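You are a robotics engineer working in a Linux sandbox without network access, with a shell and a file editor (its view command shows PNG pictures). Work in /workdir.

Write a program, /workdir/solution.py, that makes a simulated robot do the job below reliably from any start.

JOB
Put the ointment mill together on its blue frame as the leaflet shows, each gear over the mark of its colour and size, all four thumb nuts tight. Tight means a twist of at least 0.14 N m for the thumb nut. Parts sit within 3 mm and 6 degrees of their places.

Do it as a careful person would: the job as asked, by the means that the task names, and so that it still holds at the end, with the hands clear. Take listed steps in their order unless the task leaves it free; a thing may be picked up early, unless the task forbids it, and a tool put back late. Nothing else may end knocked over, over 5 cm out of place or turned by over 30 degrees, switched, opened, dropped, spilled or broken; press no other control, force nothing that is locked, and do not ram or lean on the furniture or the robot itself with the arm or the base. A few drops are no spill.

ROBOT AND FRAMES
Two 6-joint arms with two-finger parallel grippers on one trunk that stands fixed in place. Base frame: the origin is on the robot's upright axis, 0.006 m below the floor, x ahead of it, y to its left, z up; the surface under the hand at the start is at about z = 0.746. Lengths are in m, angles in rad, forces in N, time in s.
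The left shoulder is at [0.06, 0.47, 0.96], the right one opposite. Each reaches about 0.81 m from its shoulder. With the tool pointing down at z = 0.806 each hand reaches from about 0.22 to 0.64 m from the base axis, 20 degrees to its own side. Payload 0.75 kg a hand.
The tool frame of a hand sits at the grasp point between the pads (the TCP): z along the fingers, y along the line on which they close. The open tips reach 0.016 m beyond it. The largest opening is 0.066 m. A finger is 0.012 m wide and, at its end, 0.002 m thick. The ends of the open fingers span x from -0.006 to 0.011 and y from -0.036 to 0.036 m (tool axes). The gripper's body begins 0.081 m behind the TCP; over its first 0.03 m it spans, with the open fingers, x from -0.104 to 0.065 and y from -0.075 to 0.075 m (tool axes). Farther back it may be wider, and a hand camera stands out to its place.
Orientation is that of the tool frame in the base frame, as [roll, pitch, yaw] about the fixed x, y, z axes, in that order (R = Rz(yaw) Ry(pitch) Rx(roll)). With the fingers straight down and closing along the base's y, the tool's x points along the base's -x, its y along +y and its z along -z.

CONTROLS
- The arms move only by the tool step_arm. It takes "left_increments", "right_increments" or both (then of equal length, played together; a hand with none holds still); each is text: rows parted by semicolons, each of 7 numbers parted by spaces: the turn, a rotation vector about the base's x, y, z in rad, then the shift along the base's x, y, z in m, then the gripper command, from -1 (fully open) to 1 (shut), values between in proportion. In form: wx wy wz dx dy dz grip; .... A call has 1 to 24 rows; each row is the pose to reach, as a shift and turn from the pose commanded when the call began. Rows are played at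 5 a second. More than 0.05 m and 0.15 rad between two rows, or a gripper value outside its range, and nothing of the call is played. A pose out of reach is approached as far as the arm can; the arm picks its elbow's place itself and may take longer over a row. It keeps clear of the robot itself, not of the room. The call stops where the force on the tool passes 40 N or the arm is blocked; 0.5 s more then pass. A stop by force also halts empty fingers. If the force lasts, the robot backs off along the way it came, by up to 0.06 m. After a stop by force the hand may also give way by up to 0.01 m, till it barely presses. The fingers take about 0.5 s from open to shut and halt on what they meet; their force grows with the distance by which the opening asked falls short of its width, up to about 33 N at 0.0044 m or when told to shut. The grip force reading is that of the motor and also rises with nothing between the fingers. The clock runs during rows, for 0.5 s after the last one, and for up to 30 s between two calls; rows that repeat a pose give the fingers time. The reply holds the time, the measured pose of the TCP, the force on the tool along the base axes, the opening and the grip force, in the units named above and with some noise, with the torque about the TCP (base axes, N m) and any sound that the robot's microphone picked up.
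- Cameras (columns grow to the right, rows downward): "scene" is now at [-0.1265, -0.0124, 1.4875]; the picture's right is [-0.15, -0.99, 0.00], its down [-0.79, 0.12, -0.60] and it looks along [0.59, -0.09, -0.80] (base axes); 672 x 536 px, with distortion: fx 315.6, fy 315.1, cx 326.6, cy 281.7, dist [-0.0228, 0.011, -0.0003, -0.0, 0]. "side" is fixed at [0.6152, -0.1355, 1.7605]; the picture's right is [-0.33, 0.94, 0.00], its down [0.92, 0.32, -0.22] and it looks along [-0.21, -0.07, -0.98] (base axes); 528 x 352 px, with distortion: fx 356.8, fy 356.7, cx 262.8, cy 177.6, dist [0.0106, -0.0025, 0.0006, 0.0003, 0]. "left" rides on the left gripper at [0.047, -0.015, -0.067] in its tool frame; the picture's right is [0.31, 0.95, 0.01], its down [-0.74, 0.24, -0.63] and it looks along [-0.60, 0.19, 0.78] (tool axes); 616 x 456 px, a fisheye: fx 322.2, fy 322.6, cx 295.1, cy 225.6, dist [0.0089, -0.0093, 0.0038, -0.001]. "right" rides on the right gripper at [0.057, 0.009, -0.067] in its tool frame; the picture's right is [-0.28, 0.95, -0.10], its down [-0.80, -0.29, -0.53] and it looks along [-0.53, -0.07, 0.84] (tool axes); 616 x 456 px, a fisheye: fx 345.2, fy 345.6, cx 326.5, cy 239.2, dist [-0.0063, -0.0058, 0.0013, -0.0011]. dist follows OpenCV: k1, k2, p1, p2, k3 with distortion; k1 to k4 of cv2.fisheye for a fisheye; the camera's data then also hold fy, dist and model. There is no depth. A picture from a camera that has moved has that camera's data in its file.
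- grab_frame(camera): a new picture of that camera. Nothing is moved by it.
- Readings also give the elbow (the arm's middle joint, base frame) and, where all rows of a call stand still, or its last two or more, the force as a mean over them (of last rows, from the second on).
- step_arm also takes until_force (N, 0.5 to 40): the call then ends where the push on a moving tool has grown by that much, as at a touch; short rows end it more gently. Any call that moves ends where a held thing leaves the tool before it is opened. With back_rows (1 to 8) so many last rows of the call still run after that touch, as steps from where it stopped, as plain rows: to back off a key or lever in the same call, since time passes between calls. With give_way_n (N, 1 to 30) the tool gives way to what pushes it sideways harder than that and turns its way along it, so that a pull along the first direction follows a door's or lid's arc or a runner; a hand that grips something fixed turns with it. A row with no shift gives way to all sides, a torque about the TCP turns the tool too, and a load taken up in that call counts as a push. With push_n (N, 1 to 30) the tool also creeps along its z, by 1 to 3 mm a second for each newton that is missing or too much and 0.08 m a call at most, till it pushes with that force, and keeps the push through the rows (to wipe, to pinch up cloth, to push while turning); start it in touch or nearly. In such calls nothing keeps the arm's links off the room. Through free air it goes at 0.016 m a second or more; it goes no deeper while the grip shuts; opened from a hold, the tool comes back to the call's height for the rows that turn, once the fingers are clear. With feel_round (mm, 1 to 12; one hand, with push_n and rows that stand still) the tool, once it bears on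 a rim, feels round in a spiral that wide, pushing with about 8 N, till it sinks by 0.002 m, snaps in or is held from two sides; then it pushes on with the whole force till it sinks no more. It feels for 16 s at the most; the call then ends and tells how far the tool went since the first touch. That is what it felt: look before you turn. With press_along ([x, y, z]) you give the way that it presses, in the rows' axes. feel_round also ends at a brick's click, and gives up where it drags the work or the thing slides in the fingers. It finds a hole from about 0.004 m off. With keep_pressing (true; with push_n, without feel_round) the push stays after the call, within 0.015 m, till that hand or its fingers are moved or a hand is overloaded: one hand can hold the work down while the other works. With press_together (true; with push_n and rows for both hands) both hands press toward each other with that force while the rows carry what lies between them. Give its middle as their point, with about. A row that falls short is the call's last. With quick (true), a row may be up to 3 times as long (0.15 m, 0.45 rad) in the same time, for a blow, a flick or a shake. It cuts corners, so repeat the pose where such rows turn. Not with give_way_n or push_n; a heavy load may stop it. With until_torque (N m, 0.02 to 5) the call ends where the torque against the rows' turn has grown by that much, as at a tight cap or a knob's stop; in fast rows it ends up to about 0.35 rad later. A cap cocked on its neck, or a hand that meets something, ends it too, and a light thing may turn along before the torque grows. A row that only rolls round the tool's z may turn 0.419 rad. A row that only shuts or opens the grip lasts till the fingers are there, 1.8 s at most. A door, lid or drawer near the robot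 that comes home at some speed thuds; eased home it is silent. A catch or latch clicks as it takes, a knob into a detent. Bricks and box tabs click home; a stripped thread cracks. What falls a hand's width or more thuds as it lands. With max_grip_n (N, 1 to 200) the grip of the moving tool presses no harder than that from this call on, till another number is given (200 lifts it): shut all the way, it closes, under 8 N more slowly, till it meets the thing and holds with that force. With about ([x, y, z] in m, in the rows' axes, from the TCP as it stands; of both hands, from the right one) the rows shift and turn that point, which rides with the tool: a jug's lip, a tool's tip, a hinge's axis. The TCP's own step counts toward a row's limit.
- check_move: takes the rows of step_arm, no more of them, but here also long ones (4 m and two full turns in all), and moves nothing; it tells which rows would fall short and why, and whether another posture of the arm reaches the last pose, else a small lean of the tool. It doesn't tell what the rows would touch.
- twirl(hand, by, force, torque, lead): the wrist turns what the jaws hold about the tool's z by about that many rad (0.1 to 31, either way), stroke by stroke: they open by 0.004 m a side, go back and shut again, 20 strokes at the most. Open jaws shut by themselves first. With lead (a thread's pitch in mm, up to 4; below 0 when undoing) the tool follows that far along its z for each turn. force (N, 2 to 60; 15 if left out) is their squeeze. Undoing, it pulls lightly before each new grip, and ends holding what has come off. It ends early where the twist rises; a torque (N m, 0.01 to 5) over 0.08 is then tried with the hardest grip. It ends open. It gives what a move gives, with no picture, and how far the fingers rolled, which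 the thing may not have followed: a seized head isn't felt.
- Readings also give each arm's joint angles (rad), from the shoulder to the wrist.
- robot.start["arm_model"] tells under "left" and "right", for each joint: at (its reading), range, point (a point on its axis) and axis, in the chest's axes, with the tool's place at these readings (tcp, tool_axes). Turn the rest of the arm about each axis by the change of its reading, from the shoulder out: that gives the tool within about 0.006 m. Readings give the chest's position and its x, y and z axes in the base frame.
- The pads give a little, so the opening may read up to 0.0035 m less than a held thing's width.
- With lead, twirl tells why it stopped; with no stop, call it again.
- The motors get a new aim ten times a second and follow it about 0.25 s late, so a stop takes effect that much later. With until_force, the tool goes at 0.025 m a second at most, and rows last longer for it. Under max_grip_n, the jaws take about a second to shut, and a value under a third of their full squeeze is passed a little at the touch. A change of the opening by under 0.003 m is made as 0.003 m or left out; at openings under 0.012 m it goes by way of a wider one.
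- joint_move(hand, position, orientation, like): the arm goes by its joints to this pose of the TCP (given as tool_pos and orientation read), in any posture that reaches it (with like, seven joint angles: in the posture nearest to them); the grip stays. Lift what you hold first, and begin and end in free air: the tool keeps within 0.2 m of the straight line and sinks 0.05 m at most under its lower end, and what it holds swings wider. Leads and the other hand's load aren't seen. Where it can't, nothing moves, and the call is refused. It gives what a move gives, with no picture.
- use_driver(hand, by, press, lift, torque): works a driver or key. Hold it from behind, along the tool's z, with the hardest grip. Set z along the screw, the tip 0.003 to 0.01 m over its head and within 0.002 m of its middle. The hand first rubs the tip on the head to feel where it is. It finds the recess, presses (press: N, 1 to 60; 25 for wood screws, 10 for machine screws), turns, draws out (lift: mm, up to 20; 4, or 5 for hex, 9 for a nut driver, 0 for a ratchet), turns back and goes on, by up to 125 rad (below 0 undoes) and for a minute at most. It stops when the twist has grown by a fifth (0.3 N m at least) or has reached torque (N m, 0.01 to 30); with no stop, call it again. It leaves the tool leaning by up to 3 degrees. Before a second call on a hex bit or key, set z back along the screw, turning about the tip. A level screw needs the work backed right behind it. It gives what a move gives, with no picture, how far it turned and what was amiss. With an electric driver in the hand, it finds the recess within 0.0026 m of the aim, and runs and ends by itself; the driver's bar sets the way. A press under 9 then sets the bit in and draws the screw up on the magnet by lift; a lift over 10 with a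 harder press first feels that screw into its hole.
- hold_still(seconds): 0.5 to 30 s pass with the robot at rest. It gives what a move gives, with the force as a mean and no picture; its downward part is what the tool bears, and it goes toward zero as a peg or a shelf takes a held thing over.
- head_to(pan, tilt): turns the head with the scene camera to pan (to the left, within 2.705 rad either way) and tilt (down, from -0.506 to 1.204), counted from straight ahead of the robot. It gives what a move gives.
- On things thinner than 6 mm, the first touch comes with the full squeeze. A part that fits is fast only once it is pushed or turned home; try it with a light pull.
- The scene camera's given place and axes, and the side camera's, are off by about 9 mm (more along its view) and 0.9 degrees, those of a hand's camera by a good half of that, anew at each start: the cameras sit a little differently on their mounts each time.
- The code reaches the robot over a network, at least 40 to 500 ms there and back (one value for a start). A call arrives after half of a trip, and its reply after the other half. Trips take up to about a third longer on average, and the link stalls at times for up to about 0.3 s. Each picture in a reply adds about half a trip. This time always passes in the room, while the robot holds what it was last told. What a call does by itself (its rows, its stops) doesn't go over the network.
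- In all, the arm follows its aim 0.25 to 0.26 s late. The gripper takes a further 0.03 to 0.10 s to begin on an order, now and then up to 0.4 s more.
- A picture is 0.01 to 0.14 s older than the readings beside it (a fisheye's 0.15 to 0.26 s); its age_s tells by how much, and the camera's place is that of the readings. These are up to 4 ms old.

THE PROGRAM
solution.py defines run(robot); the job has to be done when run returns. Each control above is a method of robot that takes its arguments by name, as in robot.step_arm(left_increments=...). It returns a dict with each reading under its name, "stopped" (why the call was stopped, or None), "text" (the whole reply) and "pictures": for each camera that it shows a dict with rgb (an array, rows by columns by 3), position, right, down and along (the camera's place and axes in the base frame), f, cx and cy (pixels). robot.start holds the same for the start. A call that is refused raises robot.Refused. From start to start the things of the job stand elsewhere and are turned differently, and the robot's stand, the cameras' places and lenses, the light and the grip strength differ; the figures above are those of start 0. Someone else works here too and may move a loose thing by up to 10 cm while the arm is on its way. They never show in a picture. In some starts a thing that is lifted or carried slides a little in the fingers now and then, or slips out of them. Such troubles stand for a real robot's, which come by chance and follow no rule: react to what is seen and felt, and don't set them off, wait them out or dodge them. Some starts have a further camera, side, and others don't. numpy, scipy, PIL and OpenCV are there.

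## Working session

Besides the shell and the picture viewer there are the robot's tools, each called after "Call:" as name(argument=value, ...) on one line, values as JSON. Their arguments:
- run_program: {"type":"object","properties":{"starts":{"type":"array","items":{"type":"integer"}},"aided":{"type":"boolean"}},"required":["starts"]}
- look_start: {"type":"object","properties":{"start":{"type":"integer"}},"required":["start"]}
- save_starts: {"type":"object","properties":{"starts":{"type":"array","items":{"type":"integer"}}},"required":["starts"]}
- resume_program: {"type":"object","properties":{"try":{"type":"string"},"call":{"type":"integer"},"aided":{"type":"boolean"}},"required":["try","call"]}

Start 0 reads:
time_s: 0.0
left_tool_pos: [0.3513, 0.0194, 0.972]
left_orientation: [3.127, -0.01, 3.136]
left_wrist_force: [-1.9, 1.8, -0.3]
left_ft_torque: [-0.04, -0.01, -0.01]
left_opening: 0.0659
left_finger_force: 0.0
left_joint angles: [0.997, 0.71, 0.0, 0.784, 0.003, 1.665, 0.991]
left_elbow: [0.191, 0.2679, 1.149]
right_tool_pos: [0.4198, -0.3623, 1.0626]
right_orientation: [-3.138, -0.014, -3.14]
right_wrist_force: [0.8, 0.6, 0.7]
right_ft_torque: [-0.03, 0.0, 0.01]
right_opening: 0.0659
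right_finger_force: 0.1
right_joint angles: [0.291, 0.065, 0.0, 1.484, 0.0, 1.609, 0.288]
right_elbow: [0.135, -0.447, 1.2559]
chest position: [0.0, -0.0, 0.9601]
chest axes: [[1.0, -0.0003, 0.0], [0.0003, 1.0, 0.0], [0.0, 0.0, 1.0]]
head pan, tilt: [-0.154, 0.93]
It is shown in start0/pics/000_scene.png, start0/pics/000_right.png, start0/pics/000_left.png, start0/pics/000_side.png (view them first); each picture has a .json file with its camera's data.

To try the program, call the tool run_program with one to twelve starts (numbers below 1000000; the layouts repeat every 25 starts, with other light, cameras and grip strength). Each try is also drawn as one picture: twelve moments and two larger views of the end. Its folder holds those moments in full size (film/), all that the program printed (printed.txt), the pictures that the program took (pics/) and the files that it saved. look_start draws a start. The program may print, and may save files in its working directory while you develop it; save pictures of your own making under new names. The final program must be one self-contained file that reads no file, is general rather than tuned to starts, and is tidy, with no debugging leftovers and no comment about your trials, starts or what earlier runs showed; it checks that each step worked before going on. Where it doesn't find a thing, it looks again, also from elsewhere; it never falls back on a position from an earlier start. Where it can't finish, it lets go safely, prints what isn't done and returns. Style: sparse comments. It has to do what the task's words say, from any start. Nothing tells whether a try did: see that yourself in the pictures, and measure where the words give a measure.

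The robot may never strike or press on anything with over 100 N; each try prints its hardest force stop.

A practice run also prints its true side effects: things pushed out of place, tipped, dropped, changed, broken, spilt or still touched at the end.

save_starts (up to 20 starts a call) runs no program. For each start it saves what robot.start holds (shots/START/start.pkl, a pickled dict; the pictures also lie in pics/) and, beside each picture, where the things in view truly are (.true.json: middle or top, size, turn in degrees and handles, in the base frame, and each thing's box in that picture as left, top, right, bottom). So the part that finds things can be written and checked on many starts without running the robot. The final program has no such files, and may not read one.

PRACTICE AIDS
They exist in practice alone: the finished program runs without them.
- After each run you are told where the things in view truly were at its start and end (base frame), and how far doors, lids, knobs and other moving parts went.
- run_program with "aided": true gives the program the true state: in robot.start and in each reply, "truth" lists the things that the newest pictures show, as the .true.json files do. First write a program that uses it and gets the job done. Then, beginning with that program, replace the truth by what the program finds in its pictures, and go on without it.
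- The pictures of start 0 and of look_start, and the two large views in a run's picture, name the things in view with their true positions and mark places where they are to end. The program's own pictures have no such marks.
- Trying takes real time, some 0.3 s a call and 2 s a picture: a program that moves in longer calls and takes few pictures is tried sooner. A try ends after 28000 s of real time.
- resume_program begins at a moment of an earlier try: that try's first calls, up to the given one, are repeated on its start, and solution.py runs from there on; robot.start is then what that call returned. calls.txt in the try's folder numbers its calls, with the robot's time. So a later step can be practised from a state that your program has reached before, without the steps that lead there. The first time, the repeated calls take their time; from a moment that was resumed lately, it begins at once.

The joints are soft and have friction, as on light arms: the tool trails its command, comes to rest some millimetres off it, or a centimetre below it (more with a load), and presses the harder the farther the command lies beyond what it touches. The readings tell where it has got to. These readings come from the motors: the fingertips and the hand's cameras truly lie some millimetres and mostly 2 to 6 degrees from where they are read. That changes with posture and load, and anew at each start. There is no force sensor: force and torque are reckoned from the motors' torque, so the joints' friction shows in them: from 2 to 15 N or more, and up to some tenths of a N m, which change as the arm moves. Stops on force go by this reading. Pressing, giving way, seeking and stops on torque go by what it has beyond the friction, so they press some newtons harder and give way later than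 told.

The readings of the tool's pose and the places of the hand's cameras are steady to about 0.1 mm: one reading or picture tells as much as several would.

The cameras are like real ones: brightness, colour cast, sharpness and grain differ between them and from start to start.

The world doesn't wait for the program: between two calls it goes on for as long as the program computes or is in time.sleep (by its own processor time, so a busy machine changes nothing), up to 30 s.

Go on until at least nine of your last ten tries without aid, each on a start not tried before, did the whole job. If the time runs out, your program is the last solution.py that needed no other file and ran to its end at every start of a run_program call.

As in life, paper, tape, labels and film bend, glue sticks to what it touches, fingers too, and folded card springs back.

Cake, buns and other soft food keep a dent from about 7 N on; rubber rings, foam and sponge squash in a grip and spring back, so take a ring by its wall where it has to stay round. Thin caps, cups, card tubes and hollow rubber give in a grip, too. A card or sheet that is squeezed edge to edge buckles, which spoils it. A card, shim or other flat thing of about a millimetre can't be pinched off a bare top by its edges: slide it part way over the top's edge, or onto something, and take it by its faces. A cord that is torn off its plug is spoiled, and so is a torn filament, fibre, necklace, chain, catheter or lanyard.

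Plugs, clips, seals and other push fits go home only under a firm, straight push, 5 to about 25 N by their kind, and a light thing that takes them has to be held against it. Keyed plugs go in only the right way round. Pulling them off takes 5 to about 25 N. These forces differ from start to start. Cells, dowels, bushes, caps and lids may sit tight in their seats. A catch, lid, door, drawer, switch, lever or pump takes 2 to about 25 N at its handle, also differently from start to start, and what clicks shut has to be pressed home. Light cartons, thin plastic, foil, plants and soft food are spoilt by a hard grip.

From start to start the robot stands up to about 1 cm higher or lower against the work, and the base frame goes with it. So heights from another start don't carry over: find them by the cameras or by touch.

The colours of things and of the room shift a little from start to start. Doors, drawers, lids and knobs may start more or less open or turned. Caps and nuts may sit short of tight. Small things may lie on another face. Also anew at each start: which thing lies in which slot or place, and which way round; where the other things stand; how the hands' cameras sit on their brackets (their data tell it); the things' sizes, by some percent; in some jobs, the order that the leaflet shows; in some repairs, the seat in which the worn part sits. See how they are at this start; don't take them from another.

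```bash
cd /workdir; ls -laR . | head -50; cat start0/pics/*.json; nproc; free -g; python3 -c "import cv2, scipy, numpy; print(cv2.__version__, scipy.__version__, numpy.__version__)"
```

```text
.:
total 16
drwxr-xr-x  4 agent agent 4096 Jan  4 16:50 .
drwxr-xr-x 22 root  root  4096 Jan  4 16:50 ..
drwxr-xr-x  2 agent agent 4096 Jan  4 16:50 pics
drwxr-xr-x  3 agent agent 4096 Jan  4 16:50 start0

./pics:
total 8
drwxr-xr-x 2 agent agent 4096 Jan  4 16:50 .
drwxr-xr-x 4 agent agent 4096 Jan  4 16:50 ..

./start0:
total 12
drwxr-xr-x 3 agent agent 4096 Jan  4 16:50 .
drwxr-xr-x 4 agent agent 4096 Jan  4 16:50 ..
drwxr-xr-x 2 agent agent 4096 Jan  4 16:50 pics

./start0/pics:
total 1628
drwxr-xr-x 2 agent agent   4096 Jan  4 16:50 .
drwxr-xr-x 3 agent agent   4096 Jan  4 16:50 ..
-rw-r--r-- 1 agent agent    274 Jan  1  1970 000_left.json
-rw-r--r-- 1 agent agent 407029 Jan  1  1970 000_left.png
-rw-r--r-- 1 agent agent    278 Jan  1  1970 000_right.json
-rw-r--r-- 1 agent agent 401412 Jan  1  1970 000_right.png
-rw-r--r-- 1 agent agent    276 Jan  1  1970 000_scene.json
-rw-r--r-- 1 agent agent 531262 Jan  1  1970 000_scene.png
-rw-r--r-- 1 agent agent    276 Jan  1  1970 000_side.json
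-rw-r--r-- 1 agent agent 291401 Jan  1  1970 000_side.png
{"position": [0.3065, 0.0038, 1.0394], "right": [-0.3026, 0.9531, 0.0082], "down": [0.7458, 0.2314, 0.6247], "along": [0.5935, 0.1951, -0.7808], "f": 322.2, "cx": 295.1, "cy": 225.6, "fy": 322.6, "dist": [0.0089, -0.0093, 0.0038, -0.001], "model": "fisheye", "age_s": 0.226}{"position": [0.3636, -0.3535, 1.1314], "right": [0.2808, 0.9554, 0.0916], "down": [0.8088, -0.2869, 0.5132], "along": [0.5166, -0.0701, -0.8533], "f": 345.2, "cx": 326.5, "cy": 239.2, "fy": 345.6, "dist": [-0.0063, -0.0058, 0.0013, -0.0011], "model": "fisheye", "age_s": 0.178}{"position": [-0.1265, -0.0124, 1.4875], "right": [-0.1536, -0.9881, 0.0], "down": [-0.792, 0.1231, -0.5979], "along": [0.5908, -0.0918, -0.8016], "f": 315.6, "cx": 326.6, "cy": 281.7, "fy": 315.1, "dist": [-0.0228, 0.011, -0.0003, -0.0, 0], "model": "radial", "age_s": 0.029}{"position": [0.6152, -0.1355, 1.7605], "right": [-0.3302, 0.9439, 0.0], "down": [0.9212, 0.3222, -0.2179], "along": [-0.2057, -0.0719, -0.976], "f": 356.8, "cx": 262.8, "cy": 177.6, "fy": 356.7, "dist": [0.0106, -0.0025, 0.0006, 0.0003, 0], "model": "radial", "age_s": 0.062}2
               total        used        free      shared  buff/cache   available
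Mem:               3           0           3           0           0           3
Swap:              0           0           0
4.12.0 1.16.1 2.3.5
```

View /workdir/start0/pics/000_scene.png

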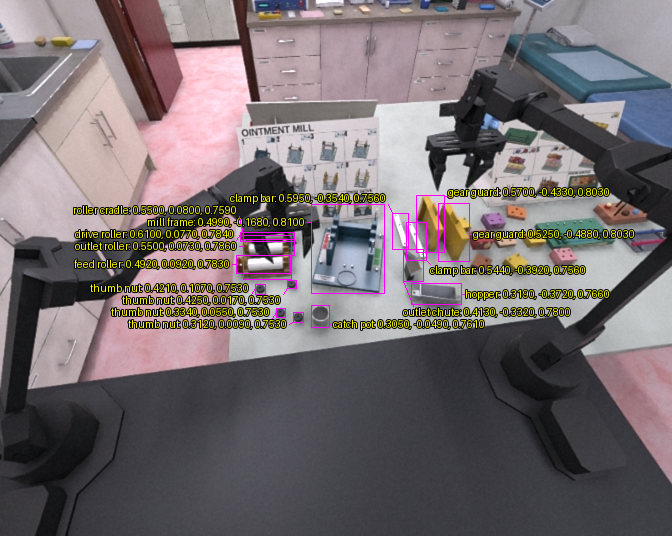

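View /workdir/start0/pics/000_right.png

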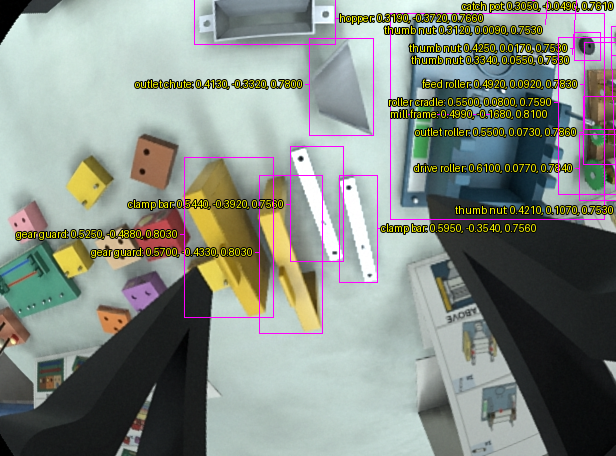

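View /workdir/start0/pics/000_left.png

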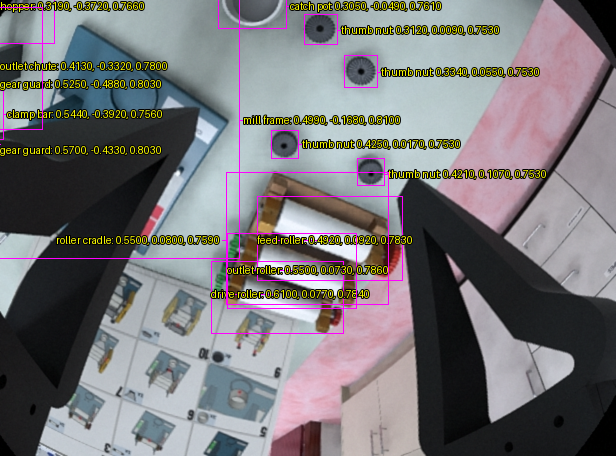

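View /workdir/start0/pics/000_side.png

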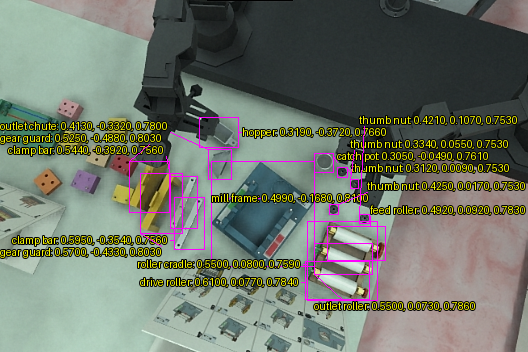

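Call:
save_starts(starts=[0,1,2,3,4,5,6,7,8,9,10,11])

```text
shots/0: start.pkl, pics/000_scene.true.json, pics/000_right.true.json, pics/000_left.true.json, pics/000_side.true.json
shots/1: start.pkl, pics/000_scene.true.json, pics/000_right.true.json, pics/000_left.true.json, pics/000_side.true.json
shots/2: start.pkl, pics/000_scene.true.json, pics/000_right.true.json, pics/000_left.true.json, pics/000_side.true.json
shots/3: start.pkl, pics/000_scene.true.json, pics/000_right.true.json, pics/000_left.true.json, pics/000_side.true.json
shots/4: start.pkl, pics/000_scene.true.json, pics/000_right.true.json, pics/000_left.true.json, pics/000_side.true.json
shots/5: start.pkl, pics/000_scene.true.json, pics/000_right.true.json, pics/000_left.true.json, pics/000_side.true.json
shots/6: start.pkl, pics/000_scene.true.json, pics/000_right.true.json, pics/000_left.true.json, pics/000_side.true.json
shots/7: start.pkl, pics/000_scene.true.json, pics/000_right.true.json, pics/000_left.true.json, pics/000_side.true.json
shots/8: start.pkl, pics/000_scene.true.json, pics/000_right.true.json, pics/000_left.true.json, pics/000_side.true.json
shots/9: start.pkl, pics/000_scene.true.json, pics/000_right.true.json, pics/000_left.true.json, pics/000_side.true.json
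shots/10: start.pkl, pics/000_scene.true.json, pics/000_right.true.json, pics/000_left.true.json, pics/000_side.true.json
shots/11: start.pkl, pics/000_scene.true.json, pics/000_right.true.json, pics/000_left.true.json, pics/000_side.true.json
```

```bash
cd /workdir; ls -la shots/0 shots/0/pics; cat shots/0/pics/000_scene.true.json; echo; python3 -c "
import pickle
s=pickle.load(open('shots/0/start.pkl','rb'))
for k,v in s.items():
    if k=='pictures':
        for c,p in v.items(): print(c,{a:(b if a!='rgb' else b.shape) for a,b in p.items()})
    else: print(k,':',v)
"
```

```text
shots/0:
total 3264
drwxr-xr-x  3 agent agent    4096 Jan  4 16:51 .
drwxr-xr-x 14 agent agent    4096 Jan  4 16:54 ..
drwxr-xr-x  2 agent agent    4096 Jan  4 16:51 pics
-rw-r--r--  1 agent agent 3329074 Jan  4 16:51 start.pkl

shots/0/pics:
total 1600
drwxr-xr-x 2 agent agent   4096 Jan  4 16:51 .
drwxr-xr-x 3 agent agent   4096 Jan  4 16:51 ..
-rw-r--r-- 1 agent agent    274 Jan  1  1970 000_left.json
-rw-r--r-- 1 agent agent 390530 Jan  1  1970 000_left.png
-rw-r--r-- 1 agent agent   2733 Jan  1  1970 000_left.true.json
-rw-r--r-- 1 agent agent    278 Jan  1  1970 000_right.json
-rw-r--r-- 1 agent agent 389809 Jan  1  1970 000_right.png
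-rw-r--r-- 1 agent agent   2765 Jan  1  1970 000_right.true.json
-rw-r--r-- 1 agent agent    276 Jan  1  1970 000_scene.json
-rw-r--r-- 1 agent agent 525223 Jan  1  1970 000_scene.png
-rw-r--r-- 1 agent agent   2778 Jan  1  1970 000_scene.true.json
-rw-r--r-- 1 agent agent    276 Jan  1  1970 000_side.json
-rw-r--r-- 1 agent agent 278747 Jan  1  1970 000_side.png
-rw-r--r-- 1 agent agent   2778 Jan  1  1970 000_side.true.json
{"time_s": 0.0, "things": [{"name": "mill frame", "centre": [0.499, -0.168, 0.81], "size": [0.195, 0.228, 0.128], "yaw": -109.0, "tilt": 0, "foot_top_z": [0.746, 0.874], "box": [311, 204, 384, 293]}, {"name": "drive roller", "centre": [0.61, 0.077, 0.784], "size": [0.168, 0.042, 0.05], "yaw": -94.0, "tilt": 0, "foot_top_z": [0.759, 0.809], "box": [240, 232, 294, 241]}, {"name": "feed roller", "centre": [0.492, 0.092, 0.783], "size": [0.154, 0.044, 0.051], "yaw": -94.0, "tilt": 0, "foot_top_z": [0.758, 0.809], "box": [236, 255, 290, 273]}, {"name": "outlet roller", "centre": [0.55, 0.073, 0.786], "size": [0.154, 0.034, 0.046], "yaw": -94.0, "tilt": 0, "foot_top_z": [0.763, 0.809], "box": [243, 239, 294, 255]}, {"name": "clamp bar", "centre": [0.595, -0.354, 0.756], "size": [0.017, 0.153, 0.02], "yaw": -94.0, "tilt": 0, "foot_top_z": [0.746, 0.766], "box": [392, 213, 408, 249]}, {"name": "gear guard", "centre": [0.57, -0.433, 0.803], "size": [0.021, 0.157, 0.116], "yaw": -94.0, "tilt": 0, "foot_top_z": [0.746, 0.861], "box": [416, 195, 444, 252]}, {"name": "clamp bar", "centre": [0.544, -0.392, 0.756], "size": [0.017, 0.153, 0.02], "yaw": -91.0, "tilt": 0, "foot_top_z": [0.746, 0.766], "box": [406, 222, 426, 260]}, {"name": "gear guard", "centre": [0.525, -0.488, 0.803], "size": [0.021, 0.157, 0.116], "yaw": 89.0, "tilt": 0, "foot_top_z": [0.746, 0.861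], "box": [438, 203, 469, 261]}, {"name": "hopper", "centre": [0.319, -0.372, 0.766], "size": [0.136, 0.044, 0.04], "yaw": -107.0, "tilt": 0, "foot_top_z": [0.746, 0.786], "box": [411, 283, 461, 304]}, {"name": "outlet chute", "centre": [0.413, -0.332, 0.78], "size": [0.093, 0.042, 0.07], "yaw": -3.0, "tilt": 0, "foot_top_z": [0.746, 0.815], "box": [403, 249, 423, 281]}, {"name": "catch pot", "centre": [0.305, -0.049, 0.761], "size": [0.048, 0.048, 0.031], "yaw": -65.0, "tilt": 0, "foot_top_z": [0.746, 0.776], "box": [311, 305, 329, 327]}, {"name": "thumb nut", "centre": [0.312, 0.009, 0.753], "size": [0.025, 0.024, 0.015], "yaw": -159.0, "tilt": 0, "foot_top_z": [0.746, 0.761], "box": [293, 312, 303, 322]}, {"name": "thumb nut", "centre": [0.425, 0.017, 0.753], "size": [0.025, 0.024, 0.015], "yaw": 169.0, "tilt": 0, "foot_top_z": [0.746, 0.761], "box": [287, 280, 296, 288]}, {"name": "thumb nut", "centre": [0.334, 0.055, 0.753], "size": [0.025, 0.024, 0.015], "yaw": -168.0, "tilt": 0, "foot_top_z": [0.746, 0.761], "box": [276, 308, 285, 317]}, {"name": "thumb nut", "centre": [0.421, 0.107, 0.753], "size": [0.025, 0.024, 0.015], "yaw": -163.0, "tilt": 0, "foot_top_z": [0.746, 0.761], "box": [255, 284, 265, 294]}, {"name": "roller cradle", "centre": [0.55, 0.08, 0.759], "size": [0.138, 0.172, 0.028], "yaw": -94.0, "tilt": 0, "foot_top_z": [0.746, 0.773], "box": [243, 235, 291, 279]}]}
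stopped : None
text : time_s: 0.0
left_tool_pos: [0.3513, 0.0194, 0.972]
left_orientation: [3.127, -0.01, 3.136]
left_wrist_force: [-1.9, 1.8, -0.3]
left_ft_torque: [-0.04, -0.01, -0.01]
left_opening: 0.0659
left_finger_force: 0.0
left_joint angles: [0.997, 0.71, 0.0, 0.784, 0.003, 1.665, 0.991]
left_elbow: [0.191, 0.2679, 1.149]
right_tool_pos: [0.4198, -0.3623, 1.0626]
right_orientation: [-3.138, -0.014, -3.14]
right_wrist_force: [0.8, 0.6, 0.7]
right_ft_torque: [-0.03, 0.0, 0.01]
right_opening: 0.0659
right_finger_force: 0.1
right_joint angles: [0.291, 0.065, 0.0, 1.484, 0.0, 1.609, 0.288]
right_elbow: [0.135, -0.447, 1.2559]
chest position: [0.0, -0.0, 0.9601]
chest axes: [[1.0, -0.0003, 0.0], [0.0003, 1.0, 0.0], [0.0, 0.0, 1.0]]
head pan, tilt: [-0.154, 0.93]
time_s : 0.0
left_tool_pos : [0.3513, 0.0194, 0.972]
left_orientation : [3.127, -0.01, 3.136]
left_wrist_force : [-1.9, 1.8, -0.3]
left_ft_torque : [-0.04, -0.01, -0.01]
left_opening : 0.0659
left_finger_force : 0.0
left_joint angles : [0.997, 0.71, 0.0, 0.784, 0.003, 1.665, 0.991]
left_elbow : [0.191, 0.2679, 1.149]
right_tool_pos : [0.4198, -0.3623, 1.0626]
right_orientation : [-3.138, -0.014, -3.14]
right_wrist_force : [0.8, 0.6, 0.7]
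right_ft_torque : [-0.03, 0.0, 0.01]
right_opening : 0.0659
right_finger_force : 0.1
right_joint angles : [0.291, 0.065, 0.0, 1.484, 0.0, 1.609, 0.288]
right_elbow : [0.135, -0.447, 1.2559]
chest position : [0.0, -0.0, 0.9601]
chest axes : [[1.0, -0.0003, 0.0], [0.0003, 1.0, 0.0], [0.0, 0.0, 1.0]]
head pan, tilt : [-0.154, 0.93]
scene {'position': array([-0.1265, -0.0124,  1.4875]), 'right': array([-0.1536, -0.9881,  0.    ]), 'down': array([-0.792 ,  0.1231, -0.5979]), 'along': array([ 0.5908, -0.0918, -0.8016]), 'f': 315.6, 'cx': 326.6, 'cy': 281.7, 'fy': 315.1, 'dist': array([-0.0228,  0.011 , -0.0003, -0.    ,  0.    ]), 'model': 'radial', 'age_s': 0.029, 'rgb': (536, 672, 3)}
right {'position': array([ 0.3636, -0.3535,  1.1314]), 'right': array([0.2808, 0.9554, 0.0916]), 'down': array([ 0.8088, -0.2869,  0.5132]), 'along': array([ 0.5166, -0.0701, -0.8533]), 'f': 345.2, 'cx': 326.5, 'cy': 239.2, 'fy': 345.6, 'dist': array([-0.0063, -0.0058,  0.0013, -0.0011]), 'model': 'fisheye', 'age_s': 0.178, 'rgb': (456, 616, 3)}
left {'position': array([0.3065, 0.0038, 1.0394]), 'right': array([-0.3026,  0.9531,  0.0082]), 'down': array([0.7458, 0.2314, 0.6247]), 'along': array([ 0.5935,  0.1951, -0.7808]), 'f': 322.2, 'cx': 295.1, 'cy': 225.6, 'fy': 322.6, 'dist': array([ 0.0089, -0.0093,  0.0038, -0.001 ]), 'model': 'fisheye', 'age_s': 0.226, 'rgb': (456, 616, 3)}
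side {'position': array([ 0.6152, -0.1355,  1.7605]), 'right': array([-0.3302,  0.9439,  0.    ]), 'down': array([ 0.9212,  0.3222, -0.2179]), 'along': array([-0.2057, -0.0719, -0.976 ]), 'f': 356.8, 'cx': 262.8, 'cy': 177.6, 'fy': 356.7, 'dist': array([ 0.0106, -0.0025,  0.0006,  0.0003,  0.    ]), 'model': 'radial', 'age_s': 0.062, 'rgb': (352, 528, 3)}
arm_model : {'left': {'at': [0.99641, 0.71052, 0.0, 0.78348, 0.00262, 1.66522, 0.99065], 'range': [[-3.05433, 3.05433], [-1.81514, 1.22173], [0.0, 0.0], [0.03491, 3.10669], [-3.05433, 3.05433], [-1.8326, 2.19911], [-3.05433, 3.05433]], 'point': [[0.06, 0.47, -0.048], [0.06, 0.47, 0.0], [0.06, 0.47, 0.0], [0.1908, 0.2679, 0.1886], [0.2992, 0.1005, 0.2039], [0.3534, 0.0168, 0.2116], [0.3522, 0.0181, 0.1069]], 'axis': [[0.0, 0.0, -1.0], [0.8395, 0.5434, 0.0], [0.0, 0.0, 0.0], [0.8395, 0.5434, 0.0], [-0.5418, 0.837, -0.0768], [0.8396, 0.5432, -0.0026], [0.0117, -0.0133, 0.9998]], 'slides': [False, False, False, False, False, False, False], 'tcp': [0.3511, 0.0194, 0.0119], 'tool_axes': [[-0.9999, 0.005, 0.011], [0.0052, 0.9999, 0.0132], [-0.0109, 0.0133, -0.9999]]}, 'right': {'at': [0.29095, 0.0644, 0.0, 1.48353, 0.00087, 1.6085, 0.28798], 'range': [[-3.05433, 3.05433], [-1.81514, 1.22173], [0.0, 0.0], [0.03491, 3.10669], [-3.05433, 3.05433], [-1.8326, 2.19911], [-3.05433, 3.05433]], 'point': [[0.06, -0.47, -0.0481], [0.06, -0.47, 0.0], [0.06, -0.47, 0.0], [0.1354, -0.4474, 0.2955], [0.327, -0.3901, 0.3001], [0.4228, -0.3614, 0.3024], [0.4212, -0.3618, 0.1977]], 'axis': [[0.0, 0.0, 1.0], [-0.2868, 0.958, 0.0], [0.0, 0.0, 0.0], [-0.2868, 0.958, 0.0], [0.9577, 0.2867, 0.0229], [-0.2868, 0.958, 0.0008], [-0.0144, -0.0035, -0.9999]], 'slides': [False, False, False, False, False, False, False], 'tcp': [0.42, -0.3621, 0.1027], 'tool_axes':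 [[-0.9999, -0.0021, 0.0136], [-0.0022, 1.0, -0.0035], [-0.0136, -0.0035, -0.9999]]}}
```

Call:
save_starts(starts=[12,13,14,15,16,17,18,19,20,21,22,23,24])

```text
shots/12: start.pkl, pics/000_scene.true.json, pics/000_right.true.json, pics/000_left.true.json, pics/000_side.true.json
shots/13: start.pkl, pics/000_scene.true.json, pics/000_right.true.json, pics/000_left.true.json, pics/000_side.true.json
shots/14: start.pkl, pics/000_scene.true.json, pics/000_right.true.json, pics/000_left.true.json, pics/000_side.true.json
shots/15: start.pkl, pics/000_scene.true.json, pics/000_right.true.json, pics/000_left.true.json, pics/000_side.true.json
shots/16: start.pkl, pics/000_scene.true.json, pics/000_right.true.json, pics/000_left.true.json, pics/000_side.true.json
shots/17: start.pkl, pics/000_scene.true.json, pics/000_right.true.json, pics/000_left.true.json, pics/000_side.true.json
shots/18: start.pkl, pics/000_scene.true.json, pics/000_right.true.json, pics/000_left.true.json, pics/000_side.true.json
shots/19: start.pkl, pics/000_scene.true.json, pics/000_right.true.json, pics/000_left.true.json, pics/000_side.true.json
shots/20: start.pkl, pics/000_scene.true.json, pics/000_right.true.json, pics/000_left.true.json, pics/000_side.true.json
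shots/21: start.pkl, pics/000_scene.true.json, pics/000_right.true.json, pics/000_left.true.json, pics/000_side.true.json
shots/22: start.pkl, pics/000_scene.true.json, pics/000_right.true.json, pics/000_left.true.json, pics/000_side.true.json
shots/23: start.pkl, pics/000_scene.true.json, pics/000_right.true.json, pics/000_left.true.json, pics/000_side.true.json
shots/24: start.pkl, pics/000_scene.true.json, pics/000_right.true.json, pics/000_left.true.json, pics/000_side.true.json
```

```bash
cd /workdir; python3 -c "
import json,pickle
for i in range(25):
    t=json.load(open(f'shots/{i}/pics/000_scene.true.json'))
    s=pickle.load(open(f'shots/{i}/start.pkl','rb'))
    print('---',i, list(s['pictures']), s['left_tool_pos'], s['right_tool_pos'], s['head pan, tilt'])
    for o in t['things']:
        if i<4 or o['name'] in ('mill frame','drive roller'):
            print('  ',o['name'],o['centre'],o['size'],o['yaw'],o['tilt'],o['foot_top_z'], {k:v for k,v in o.items() if k not in ('name','centre','size','yaw','tilt','foot_top_z','box')})
"
mkdir -p tmp; python3 -c "
from PIL import Image
W=Image.new('RGB',(4*480,3*400))
for i in range(12):
    im=Image.open(f'shots/{i}/pics/000_scene.png').crop((170,90,530,390)).resize((480,400),Image.LANCZOS)
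    W.paste(im,((i%4)*480,(i//4)*400))
W.save('tmp/m.png')
"
```

```text
--- 0 ['scene', 'right', 'left', 'side'] [0.3513, 0.0194, 0.972] [0.4198, -0.3623, 1.0626] [-0.154, 0.93]
   mill frame [0.499, -0.168, 0.81] [0.195, 0.228, 0.128] -109.0 0 [0.746, 0.874] {}
   drive roller [0.61, 0.077, 0.784] [0.168, 0.042, 0.05] -94.0 0 [0.759, 0.809] {}
   feed roller [0.492, 0.092, 0.783] [0.154, 0.044, 0.051] -94.0 0 [0.758, 0.809] {}
   outlet roller [0.55, 0.073, 0.786] [0.154, 0.034, 0.046] -94.0 0 [0.763, 0.809] {}
   clamp bar [0.595, -0.354, 0.756] [0.017, 0.153, 0.02] -94.0 0 [0.746, 0.766] {}
   gear guard [0.57, -0.433, 0.803] [0.021, 0.157, 0.116] -94.0 0 [0.746, 0.861] {}
   clamp bar [0.544, -0.392, 0.756] [0.017, 0.153, 0.02] -91.0 0 [0.746, 0.766] {}
   gear guard [0.525, -0.488, 0.803] [0.021, 0.157, 0.116] 89.0 0 [0.746, 0.861] {}
   hopper [0.319, -0.372, 0.766] [0.136, 0.044, 0.04] -107.0 0 [0.746, 0.786] {}
   outlet chute [0.413, -0.332, 0.78] [0.093, 0.042, 0.07] -3.0 0 [0.746, 0.815] {}
   catch pot [0.305, -0.049, 0.761] [0.048, 0.048, 0.031] -65.0 0 [0.746, 0.776] {}
   thumb nut [0.312, 0.009, 0.753] [0.025, 0.024, 0.015] -159.0 0 [0.746, 0.761] {}
   thumb nut [0.425, 0.017, 0.753] [0.025, 0.024, 0.015] 169.0 0 [0.746, 0.761] {}
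   thumb nut [0.334, 0.055, 0.753] [0.025, 0.024, 0.015] -168.0 0 [0.746, 0.761] {}
   thumb nut [0.421, 0.107, 0.753] [0.025, 0.024, 0.015] -163.0 0 [0.746, 0.761] {}
   roller cradle [0.55, 0.08, 0.759] [0.138, 0.172, 0.028] -94.0 0 [0.746, 0.773] {}
--- 1 ['scene', 'right', 'left', 'side'] [0.3503, 0.0204, 0.9624] [0.3695, -0.311, 0.9985] [-0.202, 0.941]
   mill frame [0.504, -0.147, 0.799] [0.189, 0.22, 0.124] -98.0 0 [0.737, 0.861] {}
   drive roller [0.674, 0.094, 0.774] [0.163, 0.041, 0.048] -102.0 0 [0.75, 0.798] {}
   feed roller [0.563, 0.125, 0.774] [0.149, 0.043, 0.049] -102.0 0 [0.749, 0.798] {}
   outlet roller [0.617, 0.099, 0.776] [0.149, 0.033, 0.044] -102.0 0 [0.754, 0.798] {}
   clamp bar [0.598, -0.314, 0.747] [0.017, 0.148, 0.019] -82.0 0 [0.737, 0.757] {}
   gear guard [0.545, -0.446, 0.793] [0.02, 0.152, 0.112] -100.0 0 [0.737, 0.849] {}
   clamp bar [0.613, -0.38, 0.747] [0.017, 0.148, 0.019] -77.0 0 [0.737, 0.757] {}
   gear guard [0.592, -0.518, 0.793] [0.02, 0.152, 0.112] 73.0 0 [0.737, 0.849] {}
   hopper [0.283, -0.289, 0.757] [0.131, 0.043, 0.039] -87.0 0 [0.737, 0.776] {}
   outlet chute [0.438, -0.338, 0.771] [0.09, 0.041, 0.068] 9.0 0 [0.737, 0.805] {}
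   catch pot [0.357, -0.072, 0.752] [0.046, 0.046, 0.03] -90.0 0 [0.737, 0.767] {}
   thumb nut [0.392, 0.158, 0.745] [0.024, 0.023, 0.015] 166.0 0 [0.737, 0.752] {}
   thumb nut [0.338, 0.069, 0.745] [0.024, 0.023, 0.015] -143.0 0 [0.737, 0.752] {}
   thumb nut [0.397, 0.096, 0.745] [0.024, 0.023, 0.015] 167.0 0 [0.737, 0.752] {}
   thumb nut [0.421, 0.04, 0.745] [0.024, 0.023, 0.015] 140.0 0 [0.737, 0.752] {}
   epidermis block [0.372, -0.532, 0.746] [0.053, 0.047, 0.018] -111.0 0 [0.737, 0.755] {}
--- 2 ['scene', 'right', 'left', 'side'] [0.4115, 0.7717, 0.9745] [0.3768, -0.178, 1.0079] [-0.042, 0.806]
   mill frame [0.608, -0.069, 0.796] [0.19, 0.222, 0.125] -88.0 0 [0.733, 0.858] {}
   drive roller [0.692, 0.149, 0.771] [0.164, 0.041, 0.049] 91.0 0 [0.746, 0.795] {}
   feed roller [0.576, 0.154, 0.77] [0.15, 0.043, 0.049] -89.0 0 [0.745, 0.795] {}
   outlet roller [0.634, 0.141, 0.772] [0.15, 0.034, 0.045] -90.0 0 [0.75, 0.795] {}
   clamp bar [0.58, -0.22, 0.743] [0.017, 0.149, 0.02] -88.0 0 [0.733, 0.753] {}
   gear guard [0.576, -0.305, 0.79] [0.021, 0.153, 0.113] -101.0 0 [0.733, 0.846] {}
   clamp bar [0.508, -0.255, 0.743] [0.017, 0.149, 0.02] -89.0 0 [0.733, 0.753] {}
   gear guard [0.669, -0.391, 0.79] [0.021, 0.153, 0.113] 84.0 0 [0.733, 0.846] {}
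   hopper [0.381, -0.259, 0.753] [0.132, 0.043, 0.039] -88.0 0 [0.733, 0.772] {}
   outlet chute [0.383, -0.141, 0.767] [0.091, 0.041, 0.068] -10.0 0 [0.733, 0.801] {}
   catch pot [0.477, 0.152, 0.748] [0.047, 0.047, 0.03] -104.0 0 [0.733, 0.763] {}
   thumb nut [0.315, 0.213, 0.741] [0.024, 0.023, 0.015] -168.0 0 [0.733, 0.748] {}
   thumb nut [0.454, 0.239, 0.741] [0.024, 0.023, 0.015] 148.0 0 [0.733, 0.748] {}
   thumb nut [0.391, 0.127, 0.741] [0.024, 0.023, 0.015] -160.0 0 [0.733, 0.748] {}
   thumb nut [0.512, 0.224, 0.741] [0.024, 0.023, 0.015] 155.0 0 [0.733, 0.748] {}
   epidermis block [0.442, -0.448, 0.742] [0.053, 0.047, 0.017] -94.0 0 [0.733, 0.75] {}
--- 3 ['scene', 'right', 'left', 'side'] [0.2839, 0.0478, 1.0401] [0.3086, -0.1719, 1.0686] [-0.068, 0.939]
   mill frame [0.58, -0.146, 0.799] [0.194, 0.226, 0.127] -97.0 0 [0.735, 0.862] {}
   drive roller [0.693, 0.117, 0.773] [0.167, 0.042, 0.049] -80.0 0 [0.748, 0.798] {}
   feed roller [0.575, 0.104, 0.773] [0.153, 0.044, 0.05] -80.0 0 [0.747, 0.798] {}
   outlet roller [0.636, 0.1, 0.775] [0.153, 0.034, 0.046] -80.0 0 [0.752, 0.798] {}
   clamp bar [0.491, -0.27, 0.745] [0.017, 0.152, 0.02] -105.0 0 [0.735, 0.755] {}
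   gear guard [0.597, -0.386, 0.792] [0.021, 0.156, 0.115] -86.0 0 [0.735, 0.85] {}
   clamp bar [0.596, -0.325, 0.745] [0.017, 0.152, 0.02] -80.0 0 [0.735, 0.755] {}
   gear guard [0.611, -0.467, 0.792] [0.021, 0.156, 0.115] 93.0 0 [0.735, 0.85] {}
   hopper [0.402, -0.365, 0.755] [0.135, 0.044, 0.04] -103.0 0 [0.735, 0.775] {}
   outlet chute [0.321, -0.236, 0.77] [0.092, 0.042, 0.069] -37.0 0 [0.735, 0.804] {}
   catch pot [0.392, 0.035, 0.75] [0.047, 0.047, 0.03] -85.0 0 [0.735, 0.765] {}
   thumb nut [0.377, 0.149, 0.743] [0.025, 0.023, 0.015] 155.0 0 [0.735, 0.75] {}
   thumb nut [0.422, 0.219, 0.743] [0.025, 0.023, 0.015] 155.0 0 [0.735, 0.75] {}
   thumb nut [0.468, 0.177, 0.743] [0.025, 0.023, 0.015] 151.0 0 [0.735, 0.75] {}
   thumb nut [0.439, 0.103, 0.743] [0.025, 0.023, 0.015] 144.0 0 [0.735, 0.75] {}
--- 4 ['scene', 'right', 'left', 'side'] [0.3185, 0.1518, 1.0389] [0.3308, -0.1209, 1.0259] [0.143, 0.834]
   mill frame [0.524, -0.017, 0.803] [0.203, 0.237, 0.134] -93.0 0 [0.737, 0.87] {}
   drive roller [0.667, 0.185, 0.776] [0.175, 0.044, 0.052] -100.0 0 [0.75, 0.802] {}
--- 5 ['scene', 'right', 'left', 'side'] [0.2751, 0.0877, 1.051] [0.3089, -0.1709, 1.0508] [-0.003, 0.737]
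   mill frame [0.517, -0.033, 0.812] [0.19, 0.221, 0.125] -86.0 0 [0.749, 0.874] {}
   drive roller [0.626, 0.208, 0.787] [0.164, 0.041, 0.048] -93.0 0 [0.763, 0.811] {}
--- 6 ['scene', 'right', 'left', 'side'] [0.348, 0.0477, 0.9659] [0.3539, -0.2201, 1.0292] [-0.162, 0.703]
   mill frame [0.56, -0.125, 0.802] [0.189, 0.221, 0.124] -90.0 0 [0.74, 0.864] {}
   drive roller [0.662, 0.08, 0.777] [0.163, 0.041, 0.048] -91.0 0 [0.753, 0.801] {}
--- 7 ['scene', 'right', 'left', 'side'] [0.3393, 0.0966, 1.0085] [0.3246, -0.1382, 1.0599] [-0.157, 0.986]
   mill frame [0.518, -0.072, 0.813] [0.197, 0.229, 0.129] -94.0 0 [0.748, 0.878] {}
   drive roller [0.652, 0.138, 0.787] [0.17, 0.042, 0.05] -81.0 0 [0.762, 0.812] {}
--- 8 ['scene', 'right', 'left', 'side'] [0.2623, 0.122, 1.076] [0.3253, -0.136, 1.0207] [-0.166, 0.815]
   mill frame [0.483, -0.031, 0.811] [0.204, 0.238, 0.134] -98.0 0 [0.744, 0.878] {}
   drive roller [0.649, 0.214, 0.784] [0.176, 0.044, 0.052] -92.0 0 [0.758, 0.81] {}
--- 9 ['scene', 'right', 'left', 'side'] [0.3496, 0.0378, 0.9659] [0.3462, -0.3766, 1.0707] [-0.129, 0.784]
   mill frame [0.51, -0.201, 0.802] [0.19, 0.222, 0.125] -103.0 0 [0.74, 0.865] {}
   drive roller [0.595, 0.073, 0.777] [0.164, 0.041, 0.049] -99.0 0 [0.753, 0.802] {}
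--- 10 ['scene', 'right', 'left', 'side'] [0.3507, 0.0259, 0.974] [0.3452, -0.3017, 1.0782] [-0.087, 0.855]
   mill frame [0.494, -0.155, 0.811] [0.192, 0.224, 0.126] -102.0 0 [0.748, 0.874] {}
   drive roller [0.578, 0.07, 0.786] [0.166, 0.041, 0.049] -106.0 0 [0.761, 0.81] {}
--- 11 ['scene', 'right', 'left', 'side'] [0.2839, 0.05, 1.0631] [0.3458, -0.2331, 1.0518] [-0.307, 0.859]
   mill frame [0.498, -0.108, 0.796] [0.202, 0.235, 0.132] -94.0 0 [0.73, 0.863] {}
   drive roller [0.669, 0.134, 0.77] [0.174, 0.043, 0.051] -98.0 0 [0.744, 0.795] {}
--- 12 ['scene', 'right', 'left', 'side'] [0.3503, 0.0323, 1.0021] [0.4147, -0.3567, 1.073] [-0.279, 0.956]
   mill frame [0.469, -0.146, 0.813] [0.196, 0.229, 0.129] -100.0 0 [0.749, 0.877] {}
   drive roller [0.628, 0.102, 0.787] [0.169, 0.042, 0.05] -81.0 0 [0.762, 0.812] {}
--- 13 ['scene', 'right', 'left', 'side'] [0.2752, 0.0879, 1.0851] [0.3613, -0.2084, 1.044] [-0.337, 0.937]
   mill frame [0.512, -0.063, 0.806] [0.192, 0.224, 0.126] -87.0 0 [0.743, 0.869] {}
   drive roller [0.652, 0.131, 0.781] [0.166, 0.041, 0.049] -106.0 0 [0.756, 0.805] {}
--- 14 ['scene', 'right', 'left', 'side'] [0.2706, 0.1002, 1.0659] [0.3324, -0.1167, 1.0422] [0.045, 0.937]
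   mill frame [0.516, -0.033, 0.809] [0.202, 0.236, 0.133] -108.0 0 [0.743, 0.876] {}
   drive roller [0.621, 0.218, 0.782] [0.175, 0.044, 0.052] -86.0 0 [0.757, 0.808] {}
--- 15 ['scene', 'right', 'left', 'side'] [0.3393, 0.0942, 0.9677] [0.3155, -0.1582, 1.0561] [-0.171, 0.867]
   mill frame [0.533, -0.119, 0.806] [0.2, 0.233, 0.131] -88.0 0 [0.74, 0.872] {}
   drive roller [0.617, 0.134, 0.779] [0.172, 0.043, 0.051] -83.0 0 [0.754, 0.805] {}
--- 16 ['scene', 'right', 'left', 'side'] [0.2793, 0.073, 1.0544] [0.3064, -0.1759, 1.0923] [-0.298, 0.754]
   mill frame [0.503, -0.112, 0.805] [0.198, 0.231, 0.13] -101.0 0 [0.74, 0.87] {}
   drive roller [0.673, 0.057, 0.778] [0.171, 0.043, 0.05] -115.0 0 [0.753, 0.804] {}
--- 17 ['scene', 'right', 'left', 'side'] [0.2838, 0.0498, 1.0554] [0.3639, -0.2041, 1.0416] [-0.058, 0.956]
   mill frame [0.507, -0.092, 0.806] [0.202, 0.236, 0.133] -100.0 0 [0.74, 0.873] {}
   drive roller [0.623, 0.148, 0.779] [0.174, 0.044, 0.052] -105.0 0 [0.754, 0.805] {}
--- 18 ['scene', 'right', 'left', 'side'] [0.3296, 0.1247, 1.0042] [0.3749, -0.1819, 1.012] [-0.054, 0.855]
   mill frame [0.506, -0.061, 0.802] [0.195, 0.227, 0.128] -84.0 0 [0.738, 0.866] {}
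   drive roller [0.629, 0.16, 0.776] [0.168, 0.042, 0.05] -103.0 0 [0.751, 0.801] {}
--- 19 ['scene', 'right', 'left', 'side'] [0.3472, 0.0579, 0.9638] [0.3397, -0.244, 1.0903] [-0.154, 0.906]
   mill frame [0.491, -0.111, 0.803] [0.203, 0.237, 0.133] -87.0 0 [0.737, 0.87] {}
   drive roller [0.641, 0.099, 0.777] [0.175, 0.044, 0.052] -101.0 0 [0.751, 0.802] {}
--- 20 ['scene', 'right', 'left', 'side'] [0.3283, 0.1297, 1.01] [0.373, -0.1841, 1.0169] [0.03, 0.855]
   mill frame [0.524, -0.063, 0.804] [0.194, 0.227, 0.128] -86.0 0 [0.74, 0.868] {}
   drive roller [0.661, 0.157, 0.778] [0.168, 0.042, 0.05] -82.0 0 [0.754, 0.803] {}
--- 21 ['scene', 'right', 'left', 'side'] [0.3315, 0.1211, 1.0281] [0.3304, -0.1227, 1.036] [-0.077, 0.908]
   mill frame [0.488, -0.035, 0.803] [0.193, 0.225, 0.127] -96.0 0 [0.74, 0.866] {}
   drive roller [0.609, 0.159, 0.778] [0.166, 0.042, 0.049] -97.0 0 [0.753, 0.802] {}
--- 22 ['scene', 'right', 'left', 'side'] [0.3415, 0.0847, 0.9731] [0.3535, -0.2226, 1.0783] [-0.265, 0.845]
   mill frame [0.471, -0.08, 0.809] [0.19, 0.222, 0.125] -90.0 0 [0.747, 0.872] {}
   drive roller [0.65, 0.142, 0.784] [0.164, 0.041, 0.048] -101.0 0 [0.76, 0.808] {}
--- 23 ['scene', 'right', 'left', 'side'] [0.3131, 0.1649, 1.056] [0.3281, -0.1273, 1.0389] [0.077, 0.935]
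   mill frame [0.528, 0.018, 0.796] [0.192, 0.224, 0.126] -97.0 0 [0.732, 0.859] {}
   drive roller [0.655, 0.234, 0.77] [0.166, 0.041, 0.049] -96.0 0 [0.746, 0.795] {}
--- 24 ['scene', 'right', 'left', 'side'] [0.3318, 0.1186, 0.9804] [0.3445, -0.2352, 1.0851] [-0.126, 0.866]
   mill frame [0.52, -0.096, 0.794] [0.196, 0.228, 0.128] -95.0 0 [0.73, 0.859] {}
   drive roller [0.687, 0.115, 0.768] [0.169, 0.042, 0.05] -94.0 0 [0.744, 0.793] {}
```

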